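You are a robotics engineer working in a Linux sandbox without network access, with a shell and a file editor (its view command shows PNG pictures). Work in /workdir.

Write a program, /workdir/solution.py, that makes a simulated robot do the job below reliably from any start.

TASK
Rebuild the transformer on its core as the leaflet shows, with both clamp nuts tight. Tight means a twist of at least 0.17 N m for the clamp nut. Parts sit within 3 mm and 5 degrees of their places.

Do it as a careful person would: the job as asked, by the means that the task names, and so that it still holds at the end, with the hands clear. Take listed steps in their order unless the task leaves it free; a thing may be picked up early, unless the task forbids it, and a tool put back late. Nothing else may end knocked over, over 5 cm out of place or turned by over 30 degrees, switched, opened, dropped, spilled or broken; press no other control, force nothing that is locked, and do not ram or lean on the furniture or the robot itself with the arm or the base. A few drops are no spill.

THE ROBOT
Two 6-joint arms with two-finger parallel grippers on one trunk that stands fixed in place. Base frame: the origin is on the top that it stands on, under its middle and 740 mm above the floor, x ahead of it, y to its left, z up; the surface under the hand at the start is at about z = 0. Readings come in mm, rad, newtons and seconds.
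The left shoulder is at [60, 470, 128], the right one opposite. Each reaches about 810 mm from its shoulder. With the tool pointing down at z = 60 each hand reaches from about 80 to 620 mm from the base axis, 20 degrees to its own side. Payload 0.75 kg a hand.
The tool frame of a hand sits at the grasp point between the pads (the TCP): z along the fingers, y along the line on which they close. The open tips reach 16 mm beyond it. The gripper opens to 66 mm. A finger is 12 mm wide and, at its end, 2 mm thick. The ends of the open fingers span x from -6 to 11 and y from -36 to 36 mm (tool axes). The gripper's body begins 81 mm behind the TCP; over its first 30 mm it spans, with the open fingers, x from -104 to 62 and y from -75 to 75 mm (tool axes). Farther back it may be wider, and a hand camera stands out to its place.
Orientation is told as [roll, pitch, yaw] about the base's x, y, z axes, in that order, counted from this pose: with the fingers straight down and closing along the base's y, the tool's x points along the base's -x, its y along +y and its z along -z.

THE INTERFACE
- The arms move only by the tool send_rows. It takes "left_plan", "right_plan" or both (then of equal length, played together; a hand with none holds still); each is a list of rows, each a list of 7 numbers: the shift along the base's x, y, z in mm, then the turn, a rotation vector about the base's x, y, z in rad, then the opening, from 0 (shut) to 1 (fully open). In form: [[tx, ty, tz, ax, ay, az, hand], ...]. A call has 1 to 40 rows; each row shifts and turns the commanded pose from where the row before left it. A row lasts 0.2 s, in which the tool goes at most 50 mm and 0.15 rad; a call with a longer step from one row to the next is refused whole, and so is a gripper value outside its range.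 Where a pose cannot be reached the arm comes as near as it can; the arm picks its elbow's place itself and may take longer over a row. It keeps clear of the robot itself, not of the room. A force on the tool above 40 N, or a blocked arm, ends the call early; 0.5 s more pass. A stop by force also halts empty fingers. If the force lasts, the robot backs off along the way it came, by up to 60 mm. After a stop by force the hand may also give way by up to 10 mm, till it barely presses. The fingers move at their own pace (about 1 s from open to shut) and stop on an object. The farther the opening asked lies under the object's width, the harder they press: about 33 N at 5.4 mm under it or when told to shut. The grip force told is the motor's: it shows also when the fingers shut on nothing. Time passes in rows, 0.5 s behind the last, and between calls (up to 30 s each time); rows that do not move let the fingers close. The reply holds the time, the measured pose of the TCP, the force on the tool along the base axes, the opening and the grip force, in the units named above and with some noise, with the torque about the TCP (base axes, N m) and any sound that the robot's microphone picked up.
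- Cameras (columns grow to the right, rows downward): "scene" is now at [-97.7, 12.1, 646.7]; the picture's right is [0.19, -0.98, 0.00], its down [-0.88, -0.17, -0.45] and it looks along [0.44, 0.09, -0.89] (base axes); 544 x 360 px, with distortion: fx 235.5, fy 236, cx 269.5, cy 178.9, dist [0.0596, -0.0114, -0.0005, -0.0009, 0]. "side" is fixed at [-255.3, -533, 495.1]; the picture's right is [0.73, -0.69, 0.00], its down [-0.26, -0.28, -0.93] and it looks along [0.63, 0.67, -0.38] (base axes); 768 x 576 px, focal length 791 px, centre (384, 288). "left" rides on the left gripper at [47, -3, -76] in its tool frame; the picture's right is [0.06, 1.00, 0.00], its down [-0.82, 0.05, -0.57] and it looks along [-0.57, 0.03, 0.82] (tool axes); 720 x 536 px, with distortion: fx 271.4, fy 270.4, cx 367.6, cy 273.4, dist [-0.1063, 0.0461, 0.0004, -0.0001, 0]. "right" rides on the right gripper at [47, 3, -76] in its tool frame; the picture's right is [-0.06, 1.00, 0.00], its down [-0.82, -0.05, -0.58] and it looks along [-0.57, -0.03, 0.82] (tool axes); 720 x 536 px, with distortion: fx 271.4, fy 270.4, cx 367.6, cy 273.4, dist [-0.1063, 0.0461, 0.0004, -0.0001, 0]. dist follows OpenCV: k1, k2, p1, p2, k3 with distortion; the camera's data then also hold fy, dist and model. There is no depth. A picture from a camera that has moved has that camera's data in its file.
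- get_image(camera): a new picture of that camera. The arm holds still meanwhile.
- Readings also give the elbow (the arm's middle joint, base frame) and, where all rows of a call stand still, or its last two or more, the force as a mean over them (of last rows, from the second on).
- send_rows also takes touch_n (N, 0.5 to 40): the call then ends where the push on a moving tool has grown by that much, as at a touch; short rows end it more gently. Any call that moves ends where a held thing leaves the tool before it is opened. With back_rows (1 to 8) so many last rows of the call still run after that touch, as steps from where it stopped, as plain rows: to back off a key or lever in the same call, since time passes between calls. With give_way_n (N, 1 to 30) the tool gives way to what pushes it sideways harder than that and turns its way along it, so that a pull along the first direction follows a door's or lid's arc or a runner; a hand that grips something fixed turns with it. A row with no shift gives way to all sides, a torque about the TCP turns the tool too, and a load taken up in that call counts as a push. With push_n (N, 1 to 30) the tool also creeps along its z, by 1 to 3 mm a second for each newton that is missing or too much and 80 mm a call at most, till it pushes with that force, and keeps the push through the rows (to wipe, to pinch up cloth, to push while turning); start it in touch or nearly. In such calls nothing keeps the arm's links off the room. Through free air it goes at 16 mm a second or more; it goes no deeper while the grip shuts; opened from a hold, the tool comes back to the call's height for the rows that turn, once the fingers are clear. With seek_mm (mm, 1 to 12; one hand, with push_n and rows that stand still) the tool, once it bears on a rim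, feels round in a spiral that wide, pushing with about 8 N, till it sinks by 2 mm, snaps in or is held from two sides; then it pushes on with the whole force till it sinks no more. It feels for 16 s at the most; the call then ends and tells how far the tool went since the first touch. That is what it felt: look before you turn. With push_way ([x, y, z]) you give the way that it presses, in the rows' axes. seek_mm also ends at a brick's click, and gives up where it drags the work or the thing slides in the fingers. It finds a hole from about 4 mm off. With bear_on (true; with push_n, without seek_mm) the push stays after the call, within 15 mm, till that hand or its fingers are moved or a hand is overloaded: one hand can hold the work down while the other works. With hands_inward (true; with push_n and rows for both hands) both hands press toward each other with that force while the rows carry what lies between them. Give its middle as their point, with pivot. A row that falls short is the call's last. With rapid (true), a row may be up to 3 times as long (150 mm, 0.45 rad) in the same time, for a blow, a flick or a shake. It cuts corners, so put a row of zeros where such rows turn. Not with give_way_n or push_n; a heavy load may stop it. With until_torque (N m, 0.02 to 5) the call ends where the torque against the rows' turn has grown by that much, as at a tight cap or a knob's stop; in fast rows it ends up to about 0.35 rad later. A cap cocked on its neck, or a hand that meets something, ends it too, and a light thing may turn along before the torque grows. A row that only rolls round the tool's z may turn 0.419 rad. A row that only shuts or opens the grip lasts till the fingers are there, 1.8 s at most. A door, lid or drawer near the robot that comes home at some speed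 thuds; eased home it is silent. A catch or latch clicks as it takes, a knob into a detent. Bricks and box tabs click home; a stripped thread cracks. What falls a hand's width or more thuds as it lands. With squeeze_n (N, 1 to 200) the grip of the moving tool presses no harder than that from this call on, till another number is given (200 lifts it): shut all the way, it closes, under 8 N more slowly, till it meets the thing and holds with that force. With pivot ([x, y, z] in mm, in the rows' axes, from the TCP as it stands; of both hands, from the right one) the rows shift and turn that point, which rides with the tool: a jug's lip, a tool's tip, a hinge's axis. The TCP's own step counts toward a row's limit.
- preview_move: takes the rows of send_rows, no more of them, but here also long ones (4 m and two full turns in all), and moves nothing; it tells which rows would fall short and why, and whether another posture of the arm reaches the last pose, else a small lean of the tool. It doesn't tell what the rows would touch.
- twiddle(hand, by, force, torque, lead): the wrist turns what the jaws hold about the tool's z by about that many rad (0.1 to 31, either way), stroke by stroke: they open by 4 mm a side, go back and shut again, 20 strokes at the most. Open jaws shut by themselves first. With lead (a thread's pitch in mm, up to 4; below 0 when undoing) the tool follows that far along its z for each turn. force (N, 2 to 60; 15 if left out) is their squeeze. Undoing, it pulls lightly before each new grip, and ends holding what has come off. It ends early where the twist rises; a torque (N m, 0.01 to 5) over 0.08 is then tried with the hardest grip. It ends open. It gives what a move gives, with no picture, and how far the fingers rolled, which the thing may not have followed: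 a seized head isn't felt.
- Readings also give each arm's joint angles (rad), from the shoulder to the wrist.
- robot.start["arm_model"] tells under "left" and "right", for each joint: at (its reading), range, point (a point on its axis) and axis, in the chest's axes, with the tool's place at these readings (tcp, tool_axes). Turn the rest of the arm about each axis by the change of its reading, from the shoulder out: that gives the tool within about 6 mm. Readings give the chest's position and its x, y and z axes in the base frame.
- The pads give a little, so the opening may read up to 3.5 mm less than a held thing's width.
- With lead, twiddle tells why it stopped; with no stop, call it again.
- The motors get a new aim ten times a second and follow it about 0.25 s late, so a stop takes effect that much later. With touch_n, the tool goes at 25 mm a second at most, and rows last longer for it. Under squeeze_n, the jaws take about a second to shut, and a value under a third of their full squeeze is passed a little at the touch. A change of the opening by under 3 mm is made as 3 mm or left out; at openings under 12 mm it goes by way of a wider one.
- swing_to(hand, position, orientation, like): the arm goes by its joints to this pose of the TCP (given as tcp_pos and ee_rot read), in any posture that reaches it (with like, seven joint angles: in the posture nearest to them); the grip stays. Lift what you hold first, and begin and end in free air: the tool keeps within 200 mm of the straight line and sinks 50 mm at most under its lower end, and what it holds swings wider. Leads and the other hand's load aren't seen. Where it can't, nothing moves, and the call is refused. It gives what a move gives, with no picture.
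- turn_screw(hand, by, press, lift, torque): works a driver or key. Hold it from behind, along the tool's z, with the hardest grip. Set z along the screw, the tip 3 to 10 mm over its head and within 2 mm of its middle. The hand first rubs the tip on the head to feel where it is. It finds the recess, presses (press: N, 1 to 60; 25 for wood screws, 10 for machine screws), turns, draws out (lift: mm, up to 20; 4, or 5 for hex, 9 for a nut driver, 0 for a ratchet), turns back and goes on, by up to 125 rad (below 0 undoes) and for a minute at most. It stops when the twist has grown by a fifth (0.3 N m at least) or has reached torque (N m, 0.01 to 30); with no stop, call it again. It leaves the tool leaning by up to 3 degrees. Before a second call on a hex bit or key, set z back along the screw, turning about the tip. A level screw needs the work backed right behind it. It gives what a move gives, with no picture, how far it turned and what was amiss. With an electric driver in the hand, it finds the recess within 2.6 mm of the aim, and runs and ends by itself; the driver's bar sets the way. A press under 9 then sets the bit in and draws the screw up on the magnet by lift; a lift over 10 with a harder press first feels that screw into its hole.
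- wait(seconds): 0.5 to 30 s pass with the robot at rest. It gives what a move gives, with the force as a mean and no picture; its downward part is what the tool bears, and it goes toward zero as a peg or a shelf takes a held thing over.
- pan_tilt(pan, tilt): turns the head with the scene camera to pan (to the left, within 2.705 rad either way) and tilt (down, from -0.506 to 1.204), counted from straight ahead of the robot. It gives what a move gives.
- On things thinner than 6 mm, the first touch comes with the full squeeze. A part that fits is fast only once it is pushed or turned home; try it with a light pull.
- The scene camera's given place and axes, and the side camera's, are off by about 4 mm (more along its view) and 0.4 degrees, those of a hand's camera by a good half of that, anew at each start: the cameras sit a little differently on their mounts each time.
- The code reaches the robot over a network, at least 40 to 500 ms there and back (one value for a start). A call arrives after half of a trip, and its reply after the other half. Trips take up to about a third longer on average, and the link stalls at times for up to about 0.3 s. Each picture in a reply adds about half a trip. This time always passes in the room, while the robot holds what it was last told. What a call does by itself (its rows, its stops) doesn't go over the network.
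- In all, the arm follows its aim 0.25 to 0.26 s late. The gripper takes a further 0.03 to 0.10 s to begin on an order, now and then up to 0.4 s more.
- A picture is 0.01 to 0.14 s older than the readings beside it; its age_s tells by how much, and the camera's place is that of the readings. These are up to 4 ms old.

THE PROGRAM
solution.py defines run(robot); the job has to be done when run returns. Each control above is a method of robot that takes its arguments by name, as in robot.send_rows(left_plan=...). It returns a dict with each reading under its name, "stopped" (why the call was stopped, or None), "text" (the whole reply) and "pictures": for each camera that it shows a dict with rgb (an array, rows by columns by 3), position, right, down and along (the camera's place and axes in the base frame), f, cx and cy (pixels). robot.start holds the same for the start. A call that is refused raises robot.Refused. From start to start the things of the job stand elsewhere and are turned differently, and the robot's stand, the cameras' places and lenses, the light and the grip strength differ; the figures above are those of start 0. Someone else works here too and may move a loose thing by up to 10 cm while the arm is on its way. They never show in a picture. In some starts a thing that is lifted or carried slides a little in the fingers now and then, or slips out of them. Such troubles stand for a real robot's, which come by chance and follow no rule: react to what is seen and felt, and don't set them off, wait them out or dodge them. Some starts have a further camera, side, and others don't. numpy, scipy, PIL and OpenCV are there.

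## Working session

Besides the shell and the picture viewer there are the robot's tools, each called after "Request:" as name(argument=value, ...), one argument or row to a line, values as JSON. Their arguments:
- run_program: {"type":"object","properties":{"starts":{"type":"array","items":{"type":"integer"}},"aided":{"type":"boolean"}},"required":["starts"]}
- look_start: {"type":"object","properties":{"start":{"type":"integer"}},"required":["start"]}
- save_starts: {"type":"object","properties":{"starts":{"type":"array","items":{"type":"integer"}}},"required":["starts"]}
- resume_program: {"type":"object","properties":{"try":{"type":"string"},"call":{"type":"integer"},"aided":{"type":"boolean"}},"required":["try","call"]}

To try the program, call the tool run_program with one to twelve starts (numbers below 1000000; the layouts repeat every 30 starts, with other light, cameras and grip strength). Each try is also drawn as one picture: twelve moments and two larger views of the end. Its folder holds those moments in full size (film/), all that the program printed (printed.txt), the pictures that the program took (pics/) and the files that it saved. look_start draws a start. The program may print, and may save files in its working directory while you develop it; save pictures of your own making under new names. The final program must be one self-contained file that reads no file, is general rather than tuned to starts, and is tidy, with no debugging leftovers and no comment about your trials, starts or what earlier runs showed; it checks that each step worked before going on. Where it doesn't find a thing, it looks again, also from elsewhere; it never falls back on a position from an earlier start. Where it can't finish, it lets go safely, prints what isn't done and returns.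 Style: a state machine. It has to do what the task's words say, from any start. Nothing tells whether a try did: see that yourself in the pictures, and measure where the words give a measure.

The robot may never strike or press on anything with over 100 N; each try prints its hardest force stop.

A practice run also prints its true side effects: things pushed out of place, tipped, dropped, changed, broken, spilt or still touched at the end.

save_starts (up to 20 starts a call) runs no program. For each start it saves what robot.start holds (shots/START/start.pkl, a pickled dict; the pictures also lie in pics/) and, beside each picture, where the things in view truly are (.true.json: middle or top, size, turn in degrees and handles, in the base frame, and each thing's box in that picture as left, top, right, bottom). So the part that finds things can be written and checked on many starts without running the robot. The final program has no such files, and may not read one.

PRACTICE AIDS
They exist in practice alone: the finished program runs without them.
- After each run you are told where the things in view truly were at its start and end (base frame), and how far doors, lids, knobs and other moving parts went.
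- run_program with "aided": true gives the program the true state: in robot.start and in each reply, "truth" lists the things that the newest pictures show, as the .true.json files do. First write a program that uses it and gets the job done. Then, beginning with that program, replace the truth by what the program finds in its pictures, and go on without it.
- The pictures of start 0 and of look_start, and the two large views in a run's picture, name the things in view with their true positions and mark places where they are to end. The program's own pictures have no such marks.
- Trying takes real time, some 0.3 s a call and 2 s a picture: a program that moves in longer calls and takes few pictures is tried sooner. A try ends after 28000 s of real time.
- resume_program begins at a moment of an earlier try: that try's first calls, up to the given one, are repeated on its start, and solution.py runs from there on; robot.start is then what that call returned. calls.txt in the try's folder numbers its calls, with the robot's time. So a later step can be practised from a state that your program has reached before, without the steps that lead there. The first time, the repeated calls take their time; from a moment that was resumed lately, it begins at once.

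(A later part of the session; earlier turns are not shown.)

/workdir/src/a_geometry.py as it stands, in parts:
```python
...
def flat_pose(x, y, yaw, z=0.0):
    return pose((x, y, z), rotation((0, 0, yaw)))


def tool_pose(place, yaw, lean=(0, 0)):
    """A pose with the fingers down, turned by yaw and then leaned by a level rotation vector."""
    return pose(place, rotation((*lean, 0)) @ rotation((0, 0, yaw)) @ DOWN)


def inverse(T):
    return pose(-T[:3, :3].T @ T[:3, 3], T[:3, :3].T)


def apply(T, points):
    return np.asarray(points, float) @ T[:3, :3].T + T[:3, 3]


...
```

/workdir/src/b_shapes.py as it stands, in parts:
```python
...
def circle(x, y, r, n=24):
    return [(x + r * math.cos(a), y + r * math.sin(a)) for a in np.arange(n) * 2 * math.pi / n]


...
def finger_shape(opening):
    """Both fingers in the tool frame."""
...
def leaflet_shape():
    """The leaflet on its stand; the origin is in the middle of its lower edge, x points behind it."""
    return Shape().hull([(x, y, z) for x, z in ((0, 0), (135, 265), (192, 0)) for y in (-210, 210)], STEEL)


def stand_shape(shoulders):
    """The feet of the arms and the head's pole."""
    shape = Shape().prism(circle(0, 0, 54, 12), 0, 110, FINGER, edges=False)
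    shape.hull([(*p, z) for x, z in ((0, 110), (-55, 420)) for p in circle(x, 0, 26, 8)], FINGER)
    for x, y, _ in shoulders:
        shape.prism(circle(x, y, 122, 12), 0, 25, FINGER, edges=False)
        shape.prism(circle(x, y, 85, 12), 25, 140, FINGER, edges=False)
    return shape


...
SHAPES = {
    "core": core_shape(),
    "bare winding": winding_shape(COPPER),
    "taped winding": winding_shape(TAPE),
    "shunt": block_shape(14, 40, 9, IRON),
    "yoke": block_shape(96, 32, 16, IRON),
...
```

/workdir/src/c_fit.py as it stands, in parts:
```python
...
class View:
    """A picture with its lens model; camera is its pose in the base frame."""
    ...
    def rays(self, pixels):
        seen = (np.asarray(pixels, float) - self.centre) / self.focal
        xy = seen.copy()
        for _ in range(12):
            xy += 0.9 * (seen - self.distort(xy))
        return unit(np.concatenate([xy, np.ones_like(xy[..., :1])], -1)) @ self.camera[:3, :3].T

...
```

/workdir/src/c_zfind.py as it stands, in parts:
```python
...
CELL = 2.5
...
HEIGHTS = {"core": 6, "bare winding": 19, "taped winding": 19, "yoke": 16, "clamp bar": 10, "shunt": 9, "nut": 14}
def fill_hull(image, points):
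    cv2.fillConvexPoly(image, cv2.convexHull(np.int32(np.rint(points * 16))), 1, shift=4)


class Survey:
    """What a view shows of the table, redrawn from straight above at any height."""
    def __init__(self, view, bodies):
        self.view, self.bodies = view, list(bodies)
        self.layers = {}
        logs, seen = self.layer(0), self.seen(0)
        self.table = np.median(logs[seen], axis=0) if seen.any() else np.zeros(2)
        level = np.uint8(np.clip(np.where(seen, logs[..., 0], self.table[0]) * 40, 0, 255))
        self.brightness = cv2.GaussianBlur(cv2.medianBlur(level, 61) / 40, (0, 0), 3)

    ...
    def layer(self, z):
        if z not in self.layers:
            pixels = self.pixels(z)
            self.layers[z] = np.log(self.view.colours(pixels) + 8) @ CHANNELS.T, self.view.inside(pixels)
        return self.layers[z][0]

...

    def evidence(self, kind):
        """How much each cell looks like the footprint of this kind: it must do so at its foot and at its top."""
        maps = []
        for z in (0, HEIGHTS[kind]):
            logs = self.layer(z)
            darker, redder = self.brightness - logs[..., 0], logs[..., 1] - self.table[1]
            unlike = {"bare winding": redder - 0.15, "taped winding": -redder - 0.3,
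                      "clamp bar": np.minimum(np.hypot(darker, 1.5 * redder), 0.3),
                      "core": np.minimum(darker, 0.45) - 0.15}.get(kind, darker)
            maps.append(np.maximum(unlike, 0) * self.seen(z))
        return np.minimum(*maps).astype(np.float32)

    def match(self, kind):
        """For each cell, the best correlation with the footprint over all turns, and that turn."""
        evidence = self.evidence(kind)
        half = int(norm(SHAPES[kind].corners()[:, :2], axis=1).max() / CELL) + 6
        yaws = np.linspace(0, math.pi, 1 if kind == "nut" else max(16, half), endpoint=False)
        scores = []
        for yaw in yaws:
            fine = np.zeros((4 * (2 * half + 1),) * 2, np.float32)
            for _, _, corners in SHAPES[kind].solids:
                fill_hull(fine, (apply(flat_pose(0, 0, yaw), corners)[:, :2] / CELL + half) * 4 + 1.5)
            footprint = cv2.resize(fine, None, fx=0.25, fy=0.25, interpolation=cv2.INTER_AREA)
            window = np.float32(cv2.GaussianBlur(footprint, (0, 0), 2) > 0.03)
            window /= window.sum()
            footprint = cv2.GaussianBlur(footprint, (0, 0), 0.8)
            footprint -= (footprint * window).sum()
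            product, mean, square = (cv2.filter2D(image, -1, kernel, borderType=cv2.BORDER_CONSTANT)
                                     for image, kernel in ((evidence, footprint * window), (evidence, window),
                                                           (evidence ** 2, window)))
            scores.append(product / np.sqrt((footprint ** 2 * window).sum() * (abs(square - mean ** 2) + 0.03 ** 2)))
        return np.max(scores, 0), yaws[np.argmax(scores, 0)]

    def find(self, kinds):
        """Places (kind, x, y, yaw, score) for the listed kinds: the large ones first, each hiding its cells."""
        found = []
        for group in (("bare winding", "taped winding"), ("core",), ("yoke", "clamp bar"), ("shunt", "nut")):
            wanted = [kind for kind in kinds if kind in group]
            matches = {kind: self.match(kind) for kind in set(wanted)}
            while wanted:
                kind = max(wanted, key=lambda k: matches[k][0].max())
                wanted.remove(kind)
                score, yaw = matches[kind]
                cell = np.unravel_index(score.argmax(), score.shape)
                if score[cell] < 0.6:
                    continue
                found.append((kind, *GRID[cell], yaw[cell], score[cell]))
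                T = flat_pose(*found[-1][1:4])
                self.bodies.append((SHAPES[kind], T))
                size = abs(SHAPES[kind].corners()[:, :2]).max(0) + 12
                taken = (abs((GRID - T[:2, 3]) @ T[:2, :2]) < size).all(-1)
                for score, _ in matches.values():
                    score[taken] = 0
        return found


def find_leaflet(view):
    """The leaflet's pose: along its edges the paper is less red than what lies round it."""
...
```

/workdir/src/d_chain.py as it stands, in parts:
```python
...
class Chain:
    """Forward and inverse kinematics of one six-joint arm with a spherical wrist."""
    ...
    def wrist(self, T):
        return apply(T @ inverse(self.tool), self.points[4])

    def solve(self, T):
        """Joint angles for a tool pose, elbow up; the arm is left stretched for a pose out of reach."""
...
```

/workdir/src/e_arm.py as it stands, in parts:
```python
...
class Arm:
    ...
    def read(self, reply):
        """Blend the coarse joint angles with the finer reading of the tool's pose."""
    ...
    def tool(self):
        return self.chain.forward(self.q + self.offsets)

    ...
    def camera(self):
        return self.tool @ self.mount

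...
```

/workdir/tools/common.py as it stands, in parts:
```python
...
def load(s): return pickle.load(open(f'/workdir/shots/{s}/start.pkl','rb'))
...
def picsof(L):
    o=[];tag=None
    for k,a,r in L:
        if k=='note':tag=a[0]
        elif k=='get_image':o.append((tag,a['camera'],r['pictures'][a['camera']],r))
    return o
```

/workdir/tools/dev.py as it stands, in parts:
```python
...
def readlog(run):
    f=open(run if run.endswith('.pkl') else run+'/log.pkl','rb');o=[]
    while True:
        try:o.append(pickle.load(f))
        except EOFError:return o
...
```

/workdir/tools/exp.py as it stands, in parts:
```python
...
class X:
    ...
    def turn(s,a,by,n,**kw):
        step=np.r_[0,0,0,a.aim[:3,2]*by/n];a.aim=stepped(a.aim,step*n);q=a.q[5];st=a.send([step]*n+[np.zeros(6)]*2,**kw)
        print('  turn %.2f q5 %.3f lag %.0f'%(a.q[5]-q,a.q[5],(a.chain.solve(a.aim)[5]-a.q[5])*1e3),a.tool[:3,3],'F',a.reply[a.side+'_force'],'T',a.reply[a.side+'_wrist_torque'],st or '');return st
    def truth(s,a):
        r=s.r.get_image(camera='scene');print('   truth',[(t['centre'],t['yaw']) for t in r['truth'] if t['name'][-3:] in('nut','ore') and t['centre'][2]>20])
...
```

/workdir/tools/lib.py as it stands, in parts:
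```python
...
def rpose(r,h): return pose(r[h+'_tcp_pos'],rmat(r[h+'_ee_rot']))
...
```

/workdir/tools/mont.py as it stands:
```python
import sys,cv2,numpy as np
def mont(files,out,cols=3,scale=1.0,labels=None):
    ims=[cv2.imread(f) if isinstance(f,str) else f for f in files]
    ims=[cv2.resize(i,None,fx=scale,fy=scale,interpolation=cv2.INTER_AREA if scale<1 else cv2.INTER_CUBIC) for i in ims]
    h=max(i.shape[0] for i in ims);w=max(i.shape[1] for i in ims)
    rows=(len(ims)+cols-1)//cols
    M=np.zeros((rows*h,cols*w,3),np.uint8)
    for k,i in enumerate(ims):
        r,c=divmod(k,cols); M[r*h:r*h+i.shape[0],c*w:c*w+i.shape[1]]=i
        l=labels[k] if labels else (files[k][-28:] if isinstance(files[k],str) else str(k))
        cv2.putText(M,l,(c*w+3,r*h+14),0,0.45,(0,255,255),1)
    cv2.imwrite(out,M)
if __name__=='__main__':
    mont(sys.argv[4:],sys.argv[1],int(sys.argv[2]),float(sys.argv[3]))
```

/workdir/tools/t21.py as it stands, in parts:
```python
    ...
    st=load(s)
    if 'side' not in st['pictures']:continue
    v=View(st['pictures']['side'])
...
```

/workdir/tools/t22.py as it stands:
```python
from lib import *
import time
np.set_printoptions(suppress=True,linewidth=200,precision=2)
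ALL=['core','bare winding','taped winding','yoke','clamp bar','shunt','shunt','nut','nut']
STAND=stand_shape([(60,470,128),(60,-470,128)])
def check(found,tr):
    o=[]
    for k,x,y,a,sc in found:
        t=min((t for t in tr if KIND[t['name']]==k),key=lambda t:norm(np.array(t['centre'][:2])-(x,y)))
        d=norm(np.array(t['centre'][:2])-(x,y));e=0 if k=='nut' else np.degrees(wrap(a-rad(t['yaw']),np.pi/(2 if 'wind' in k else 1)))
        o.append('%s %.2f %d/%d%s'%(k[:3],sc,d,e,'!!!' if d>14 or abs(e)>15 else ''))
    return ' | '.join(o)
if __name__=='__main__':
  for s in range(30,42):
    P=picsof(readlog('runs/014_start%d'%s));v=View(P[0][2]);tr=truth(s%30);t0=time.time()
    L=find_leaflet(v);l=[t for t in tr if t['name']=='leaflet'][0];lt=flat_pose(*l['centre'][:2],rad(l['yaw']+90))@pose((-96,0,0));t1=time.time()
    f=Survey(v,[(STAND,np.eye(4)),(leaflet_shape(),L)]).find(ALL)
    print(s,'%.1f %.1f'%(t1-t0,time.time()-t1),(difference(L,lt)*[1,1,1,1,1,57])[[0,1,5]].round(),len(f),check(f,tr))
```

View /workdir/view/m1.png

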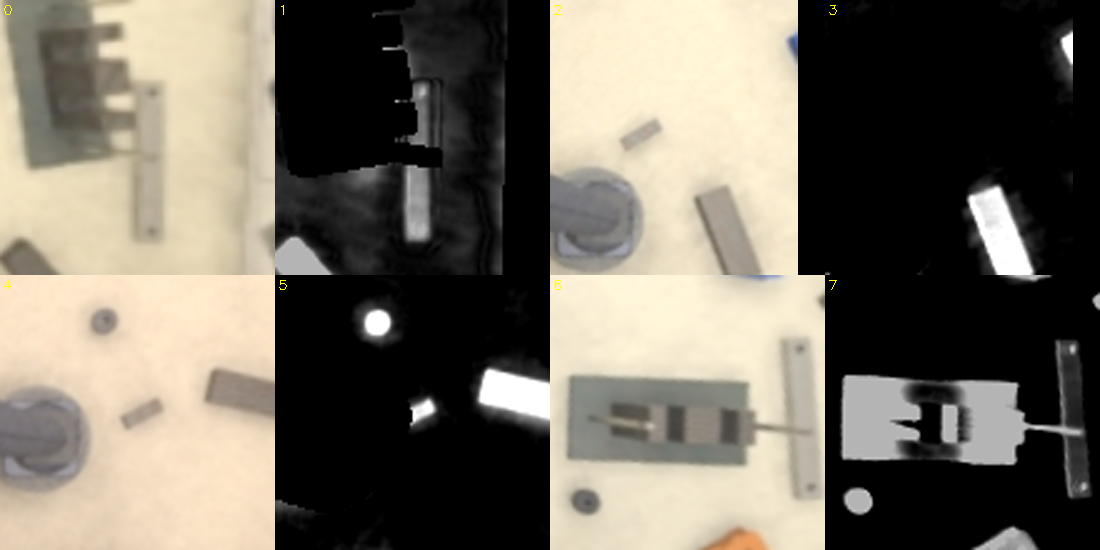

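```bash
cd /workdir && python - <<'EOF'
import sys; sys.path.insert(0,'tools')
from lib import *
v=View(load(0)['pictures']['side'])
for px in((175,490),(90,330),(0,170),(0,135),(0,205)):
    r=v.rays(np.array([px]))[0];e=v.camera[:3,3];print(px,(e-r*e[1]/r[1]).round())
s=open('src/c_zfind.py').read()
s=s.replace("cv2.medianBlur(level, 61)","cv2.medianBlur(level, 101)")
a=s.index("    def evidence");b=s.index("    def find(self")
s=s[:a]+'''    def evidence(self, kind):
        """How much each cell looks like this kind's footprint, both at its foot and at its top."""
        maps = []
        for z in (0, HEIGHTS[kind]):
            logs = self.layer(z)
            darker, redder = self.brightness - logs[..., 0], logs[..., 1] - self.table[1]
            maps.append({"bare winding": redder - 0.15, "taped winding": -redder - 0.3,
                         "clamp bar": np.minimum(np.hypot(darker, 1.5 * redder), 0.3),
                         "core": np.minimum(darker, 0.45) - 0.15}.get(kind, darker))
        seen = np.float32(self.seen(0) & self.seen(HEIGHTS[kind]))
        return np.float32(np.maximum(np.minimum(*maps), 0)) * seen, seen

    def match(self, kind):
        """For each cell, the best correlation with the footprint over all turns, and that turn."""
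        evidence, seen = self.evidence(kind)
        half = int(norm(SHAPES[kind].corners()[:, :2], axis=1).max() / CELL) + 6
        yaws = np.linspace(0, math.pi, 1 if kind == "nut" else max(16, half), endpoint=False)
        scores = []
        for yaw in yaws:
            fine = np.zeros((4 * (2 * half + 1),) * 2, np.float32)
            for _, _, corners in SHAPES[kind].solids:
                fill_hull(fine, (apply(flat_pose(0, 0, yaw), corners)[:, :2] / CELL + half) * 4 + 1.5)
            footprint = cv2.resize(fine, None, fx=0.25, fy=0.25, interpolation=cv2.INTER_AREA)
            window = np.float32(cv2.GaussianBlur(footprint, (0, 0), 2) > 0.03)
            footprint = cv2.GaussianBlur(footprint, (0, 0), 0.8) * window
            total = lambda image, kernel: cv2.filter2D(image, -1, kernel, borderType=cv2.BORDER_CONSTANT)
            count = total(seen, window) + 1
            e, f = total(evidence, window) / count, total(seen, footprint) / count
            ee, ff = total(evidence ** 2, window) / count, total(seen, footprint ** 2) / count
            correlation = (total(evidence, footprint) / count - e * f) / np.sqrt(
                (abs(ee - e * e) + 0.03 ** 2) * (abs(ff - f * f) + 0.002))
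            scores.append(correlation * np.sqrt(abs(f) * count / footprint.sum()))
        return np.max(scores, 0), yaws[np.argmax(scores, 0)]

'''+s[b:]
open('src/c_zfind.py','w').write(s)
s=open('src/b_shapes.py').read()
s=s.replace("circle(0, 0, 54, 12), 0, 110","circle(0, 0, 52, 12), 0, 80").replace("((0, 110), (-55, 420)) for p in circle(x, 0, 26, 8)","((0, 80), (-140, 420)) for p in circle(x, 0, 26, 8)")
open('src/b_shapes.py','w').write(s)
EOF
python tools/t22.py
```

```text
(175, 490) [ 1.  0. 76.]
(90, 330) [-50.   0. 245.]
(0, 170) [-92.   0. 372.]
(0, 135) [-88.   0. 394.]
(0, 205) [-96.   0. 349.]
30 0.2 6.6 [-1.  4.  0.] 9 bar 0.92 2/-2 | tap 0.87 1/-2 | cor 0.85 1/0 | yok 0.98 4/0 | cla 0.75 6/0 | shu 0.96 5/1 | shu 0.96 1/0 | nut 0.93 2/0 | nut 0.90 1/0
31 0.1 5.3 [ 6. -1.  0.] 9 bar 0.87 3/-2 | tap 0.84 4/4 | cor 0.87 3/0 | yok 0.98 1/1 | cla 0.90 1/2 | shu 0.96 4/0 | shu 0.96 3/0 | nut 0.95 3/0 | nut 0.91 3/0
32 0.1 6.1 [10. -5.  1.] 9 bar 0.87 3/4 | tap 0.85 7/1 | cor 0.92 7/0 | yok 0.96 4/-1 | cla 0.92 4/-1 | shu 0.97 4/-1 | shu 0.96 4/-4 | nut 0.96 5/0 | nut 0.94 5/0
33 0.1 6.7 [-2.  3. -1.] 9 bar 0.85 5/-2 | tap 0.80 4/-2 | cor 0.89 5/1 | yok 0.95 6/1 | cla 0.85 7/0 | nut 0.96 6/0 | shu 0.96 6/2 | nut 0.96 7/0 | shu 0.95 7/-2
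34 0.1 7.0 [ 2.  4. -1.] 9 bar 0.92 1/-1 | tap 0.87 4/1 | cor 0.92 3/1 | yok 0.95 3/1 | cla 0.91 2/0 | shu 0.96 3/-1 | shu 0.93 4/-3 | nut 0.93 4/0 | nut 0.92 1/0
35 0.1 6.9 [11. -2. -1.] 9 tap 0.85 10/2 | bar 0.81 9/0 | cor 0.84 10/-1 | yok 0.97 8/1 | cla 0.92 7/1 | shu 0.95 7/-5 | shu 0.95 8/-3 | nut 0.95 9/0 | nut 0.91 9/0
36 0.1 7.1 [ 5. -4.  0.] 9 bar 0.92 4/2 | tap 0.81 6/0 | cor 0.84 6/0 | yok 0.95 4/0 | cla 0.86 5/-2 | nut 0.97 4/0 | shu 0.96 5/0 | shu 0.93 4/5 | nut 0.93 5/0
37 0.1 7.0 [14. -2.  2.] 9 bar 0.90 8/-3 | tap 0.84 11/4 | cor 0.84 9/1 | yok 0.95 6/2 | cla 0.89 4/0 | shu 0.97 4/-1 | shu 0.96 9/1 | nut 0.91 10/0 | nut 0.91 10/0
38 0.1 6.9 [ 7. -3. -0.] 9 tap 0.84 6/2 | bar 0.82 5/3 | cor 0.85 4/0 | yok 0.97 5/-1 | cla 0.90 6/0 | shu 0.97 4/-2 | shu 0.95 4/4 | nut 0.93 5/0 | nut 0.91 6/0
39 0.1 6.9 [19.  8.  1.] 9 bar 0.93 11/3 | tap 0.80 10/1 | cor 0.79 16/0!!! | yok 0.96 9/2 | cla 0.88 9/0 | shu 0.95 9/-4 | shu 0.94 10/-7 | nut 0.93 15/0!!! | nut 0.90 12/0
40 0.1 6.8 [ 8. -5.  1.] 9 bar 0.86 9/-3 | tap 0.81 10/-2 | cor 0.91 7/-1 | yok 0.94 9/0 | cla 0.89 9/0 | nut 0.97 9/0 | shu 0.96 8/0 | nut 0.96 8/0 | shu 0.95 7/-4
41 0.1 6.8 [ 2.  1. -0.] 9 bar 0.88 2/-2 | tap 0.87 4/1 | cor 0.90 3/0 | yok 0.95 1/1 | cla 0.92 0/0 | shu 0.96 0/0 | shu 0.95 3/3 | nut 0.92 3/0 | nut 0.91 2/0
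```

```bash
cd /workdir && sed -i 's/(-140, 420)/(-107, 420)/' src/b_shapes.py && cat > tools/t24.py <<'EOF'
from t22 import *
for s in (30,33,37,39):
    log=readlog('runs/014_start%d'%s);P=picsof(log);tr=truth(s%30);L=find_leaflet(View(P[0][2]));st=log[0][2]
    for tag,cam,pic,r in P[1:]:
        v=View(pic);M=inverse(rpose(st,cam))@View(st['pictures'][cam]).camera
        f=Survey(v,[(STAND,np.eye(4)),(leaflet_shape(),L),(finger_shape(66),v.camera@inverse(M))]).find(ALL)
        print(s,cam,check(f,tr).replace('!!!',''))
EOF
python tools/t24.py
```

```text
30 left bar 0.88 27/5 | cor 0.66 11/6 | yok 0.90 20/0 | cla 0.88 15/4 | shu 0.90 26/0 | shu 0.82 112/-22 | nut 0.67 117/0 | nut 0.66 190/0
30 left tap 0.68 36/-2 | cor 0.74 15/0 | yok 0.71 19/0 | nut 0.93 36/0 | shu 0.79 19/12 | shu 0.63 211/-88
30 left tap 0.88 20/6 | cor 0.66 26/3 | cla 0.72 41/4 | nut 0.96 19/0 | shu 0.90 25/1 | nut 0.89 33/0 | shu 0.66 87/35
30 right cor 0.80 7/0 | cla 0.92 11/0 | shu 0.97 9/0 | nut 0.96 8/0 | shu 0.64 145/-66
30 right tap 0.77 1/-2 | cor 0.71 3/3 | cla 0.81 3/0 | nut 0.96 1/0 | nut 0.95 4/0 | shu 0.95 3/1 | shu 0.93 4/0
30 right tap 0.87 5/6 | bar 0.80 9/5 | cor 0.60 9/0 | yok 0.97 12/0 | shu 0.97 7/1 | shu 0.96 9/0 | nut 0.95 6/0 | nut 0.80 11/0
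33 left bar 0.86 9/-2 | yok 0.93 26/1 | cla 0.75 19/4 | nut 0.94 15/0 | shu 0.94 28/2 | shu 0.81 82/47 | nut 0.74 11/0
33 left bar 0.92 2/-2 | cor 0.79 6/1 | yok 0.96 14/1 | cla 0.84 14/0 | shu 0.94 17/2 | nut 0.86 5/0 | nut 0.84 13/0 | shu 0.73 369/-31
33 left bar 0.80 11/-2 | cor 0.89 9/1 | yok 0.89 20/1 | cla 0.71 16/0 | shu 0.93 22/8 | nut 0.93 5/0 | nut 0.89 5/0 | shu 0.65 118/-42
33 right tap 0.82 25/-2 | yok 0.94 31/1 | cla 0.91 31/0 | nut 0.95 45/0 | shu 0.94 30/-9 | shu 0.85 22/-2 | nut 0.62 151/0
33 right tap 0.92 16/6 | cor 0.65 34/1 | yok 0.97 24/1 | cla 0.71 329/60 | shu 0.94 21/2 | nut 0.92 44/0 | shu 0.69 109/2
33 right bar 0.82 32/-2 | tap 0.70 24/-2 | cor 0.81 21/1 | nut 0.95 22/0 | nut 0.94 22/0 | shu 0.89 38/2 | shu 0.68 472/-47
37 left bar 0.93 9/-3 | tap 0.72 17/-4 | cor 0.75 13/1 | cla 0.71 504/61 | nut 0.92 17/0 | shu 0.77 134/-9 | shu 0.61 271/-1
37 left tap 0.84 10/-4 | bar 0.70 1/-3 | cor 0.83 8/-3 | cla 0.70 11/-4 | nut 0.94 12/0 | shu 0.88 4/-1 | shu 0.71 209/24 | nut 0.61 142/0
37 left tap 0.78 15/-4 | cor 0.71 11/-3 | yok 0.73 18/2 | cla 0.67 11/0 | shu 0.94 19/1 | shu 0.92 8/-1
37 right cor 0.74 23/-3 | yok 0.96 20/2 | cla 0.84 25/0 | shu 0.97 16/1 | nut 0.92 19/0 | nut 0.88 23/0 | shu 0.71 224/88
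37 right tap 0.67 20/-4 | cor 0.63 18/1 | yok 0.87 15/-4 | nut 0.97 14/0 | shu 0.96 23/-1 | nut 0.95 15/0 | shu 0.89 13/1
37 right bar 0.77 19/5 | yok 0.95 18/2 | cla 0.83 17/0 | nut 0.96 22/0 | shu 0.94 17/-1 | nut 0.94 19/0 | shu 0.66 171/-69
39 left bar 0.79 41/-5 | cor 0.70 30/-8 | yok 0.66 292/71 | nut 0.95 28/0 | shu 0.92 49/-7 | shu 0.83 69/-4 | nut 0.83 57/0
39 left cor 0.82 26/-4 | yok 0.88 40/-4 | cla 0.64 58/-4 | shu 0.84 45/-4 | nut 0.83 31/0 | shu 0.79 41/-7 | nut 0.66 78/0
39 left tap 0.63 22/-7 | cor 0.66 44/-4 | yok 0.77 29/-4 | cla 0.72 37/-4 | shu 0.87 31/-7 | shu 0.71 248/14 | nut 0.69 45/0 | nut 0.63 198/0
39 right tap 0.88 23/1 | cor 0.78 27/0 | cla 0.87 32/0 | yok 0.68 32/2 | shu 0.96 22/6 | nut 0.93 23/0 | shu 0.68 134/3
39 right tap 0.91 15/1 | cor 0.79 23/0 | yok 0.89 24/2 | nut 0.95 19/0 | shu 0.93 19/-4 | shu 0.90 30/-7
39 right bar 0.83 28/3 | tap 0.82 31/1 | yok 0.89 24/2 | cla 0.74 19/-4 | nut 0.97 33/0 | nut 0.94 23/0 | shu 0.88 22/-7 | shu 0.71 128/-7
```

```bash
cd /workdir && python - <<'EOF'
import sys; sys.path.insert(0,'tools')
from lib import *
st=load(0);c=Chain(st['arm_model']['left'],np.array(st['chest position']))
print(c.range, c.shoulder, norm(c.points[2]-c.points[1]),norm(c.points[4]-c.points[2]),norm(c.tool[:3,3]-c.points[4]))
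for R in(200,300,450,530,545,555):
    T=tool_pose((60+R*.7071,470-R*.7071,140),-0.785);print(R,c.solve(T).round(2),norm(c.wrist(T)-c.shoulder))
print([(round(load(s)['head pan, tilt'][0],2),round(load(s)['head pan, tilt'][1],2)) for s in range(12)])
print(st.keys())
EOF
grep -h "out of reach" -r runs/*/printed.txt | head -3; tail -5 runs/015_start19/calls.txt | cut -c1-250
```

```text
[[-3.05433  3.05433]
 [-1.81514  1.22173]
 [ 0.03491  3.10669]
 [-3.05433  3.05433]
 [-1.8326   2.19911]
 [-3.05433  3.05433]] [ 60. 470. 128.] 305.9361534699683 299.958713825753 199.72776471988064
200 [ 0.79 -0.49  2.33 -0.    1.3  -0.  ] 291.3209288284268
300 [ 0.79 -0.15  2.03 -0.    1.25 -0.  ] 367.26955655112005
450 [ 0.79  0.33  1.41 -0.    1.4  -0.  ] 497.4080551347705
530 [ 0.79  0.66  0.88 -0.    1.61 -0.  ] 570.8145685575956
545 [ 0.79  0.74  0.73 -0.    1.67 -0.  ] 584.7708634922434
555 [ 0.79  0.81  0.59 -0.    1.74 -0.  ] 594.1033176721402
[(0.19, 1.1), (-0.01, 0.89), (0.06, 1.15), (-0.3, 1.04), (0.09, 1.12), (-0.14, 0.91), (0.17, 1.2), (-0.11, 1.17), (0.09, 1.07), (0.21, 1.08), (0.14, 1.13), (0.01, 1.08)]
dict_keys(['stopped', 'text', 't', 'left_tcp_pos', 'left_ee_rot', 'left_force', 'left_wrist_torque', 'left_opening', 'left_finger_force', 'left_joint angles', 'left_elbow', 'right_tcp_pos', 'right_ee_rot', 'right_force', 'right_wrist_torque', 'right_opening', 'right_finger_force', 'right_joint angles', 'right_elbow', 'chest position', 'chest axes', 'head pan, tilt', 'pictures', 'arm_model'])
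right hand out of reach, approached as far as the arm can: row 3 (row 3: the arm is stretched; short by 19.0 mm and 0.0 rad)
keys ['stopped', 't', 'left_tcp_pos', 'left_ee_rot', 'left_force', 'left_wrist_torque', 'left_opening', 'left_finger_force', 'left_joint angles', 'left_elbow', 'right_tcp_pos', 'right_ee_rot', 'right_force', 'right_wrist_torque', 'right_opening', 'right_finger_force', 'right_joint angles', 'right_elbow', 'right hand out of reach, approached as far as the arm can', "right joints allow a turn about the tool's z of", 'chest position', 'chest axes', 'head pan, tilt', 'truth', 'pictures'] []
right hand out of reach, approached as far as the arm can: row 1 (row 1: the arm is stretched; short by 31.0 mm and 0.0 rad)
30 42.7 s get_image
31 44.3 s send_rows
32 44.4 s get_image
33 46.2 s send_rows
34 46.3 s get_image
```

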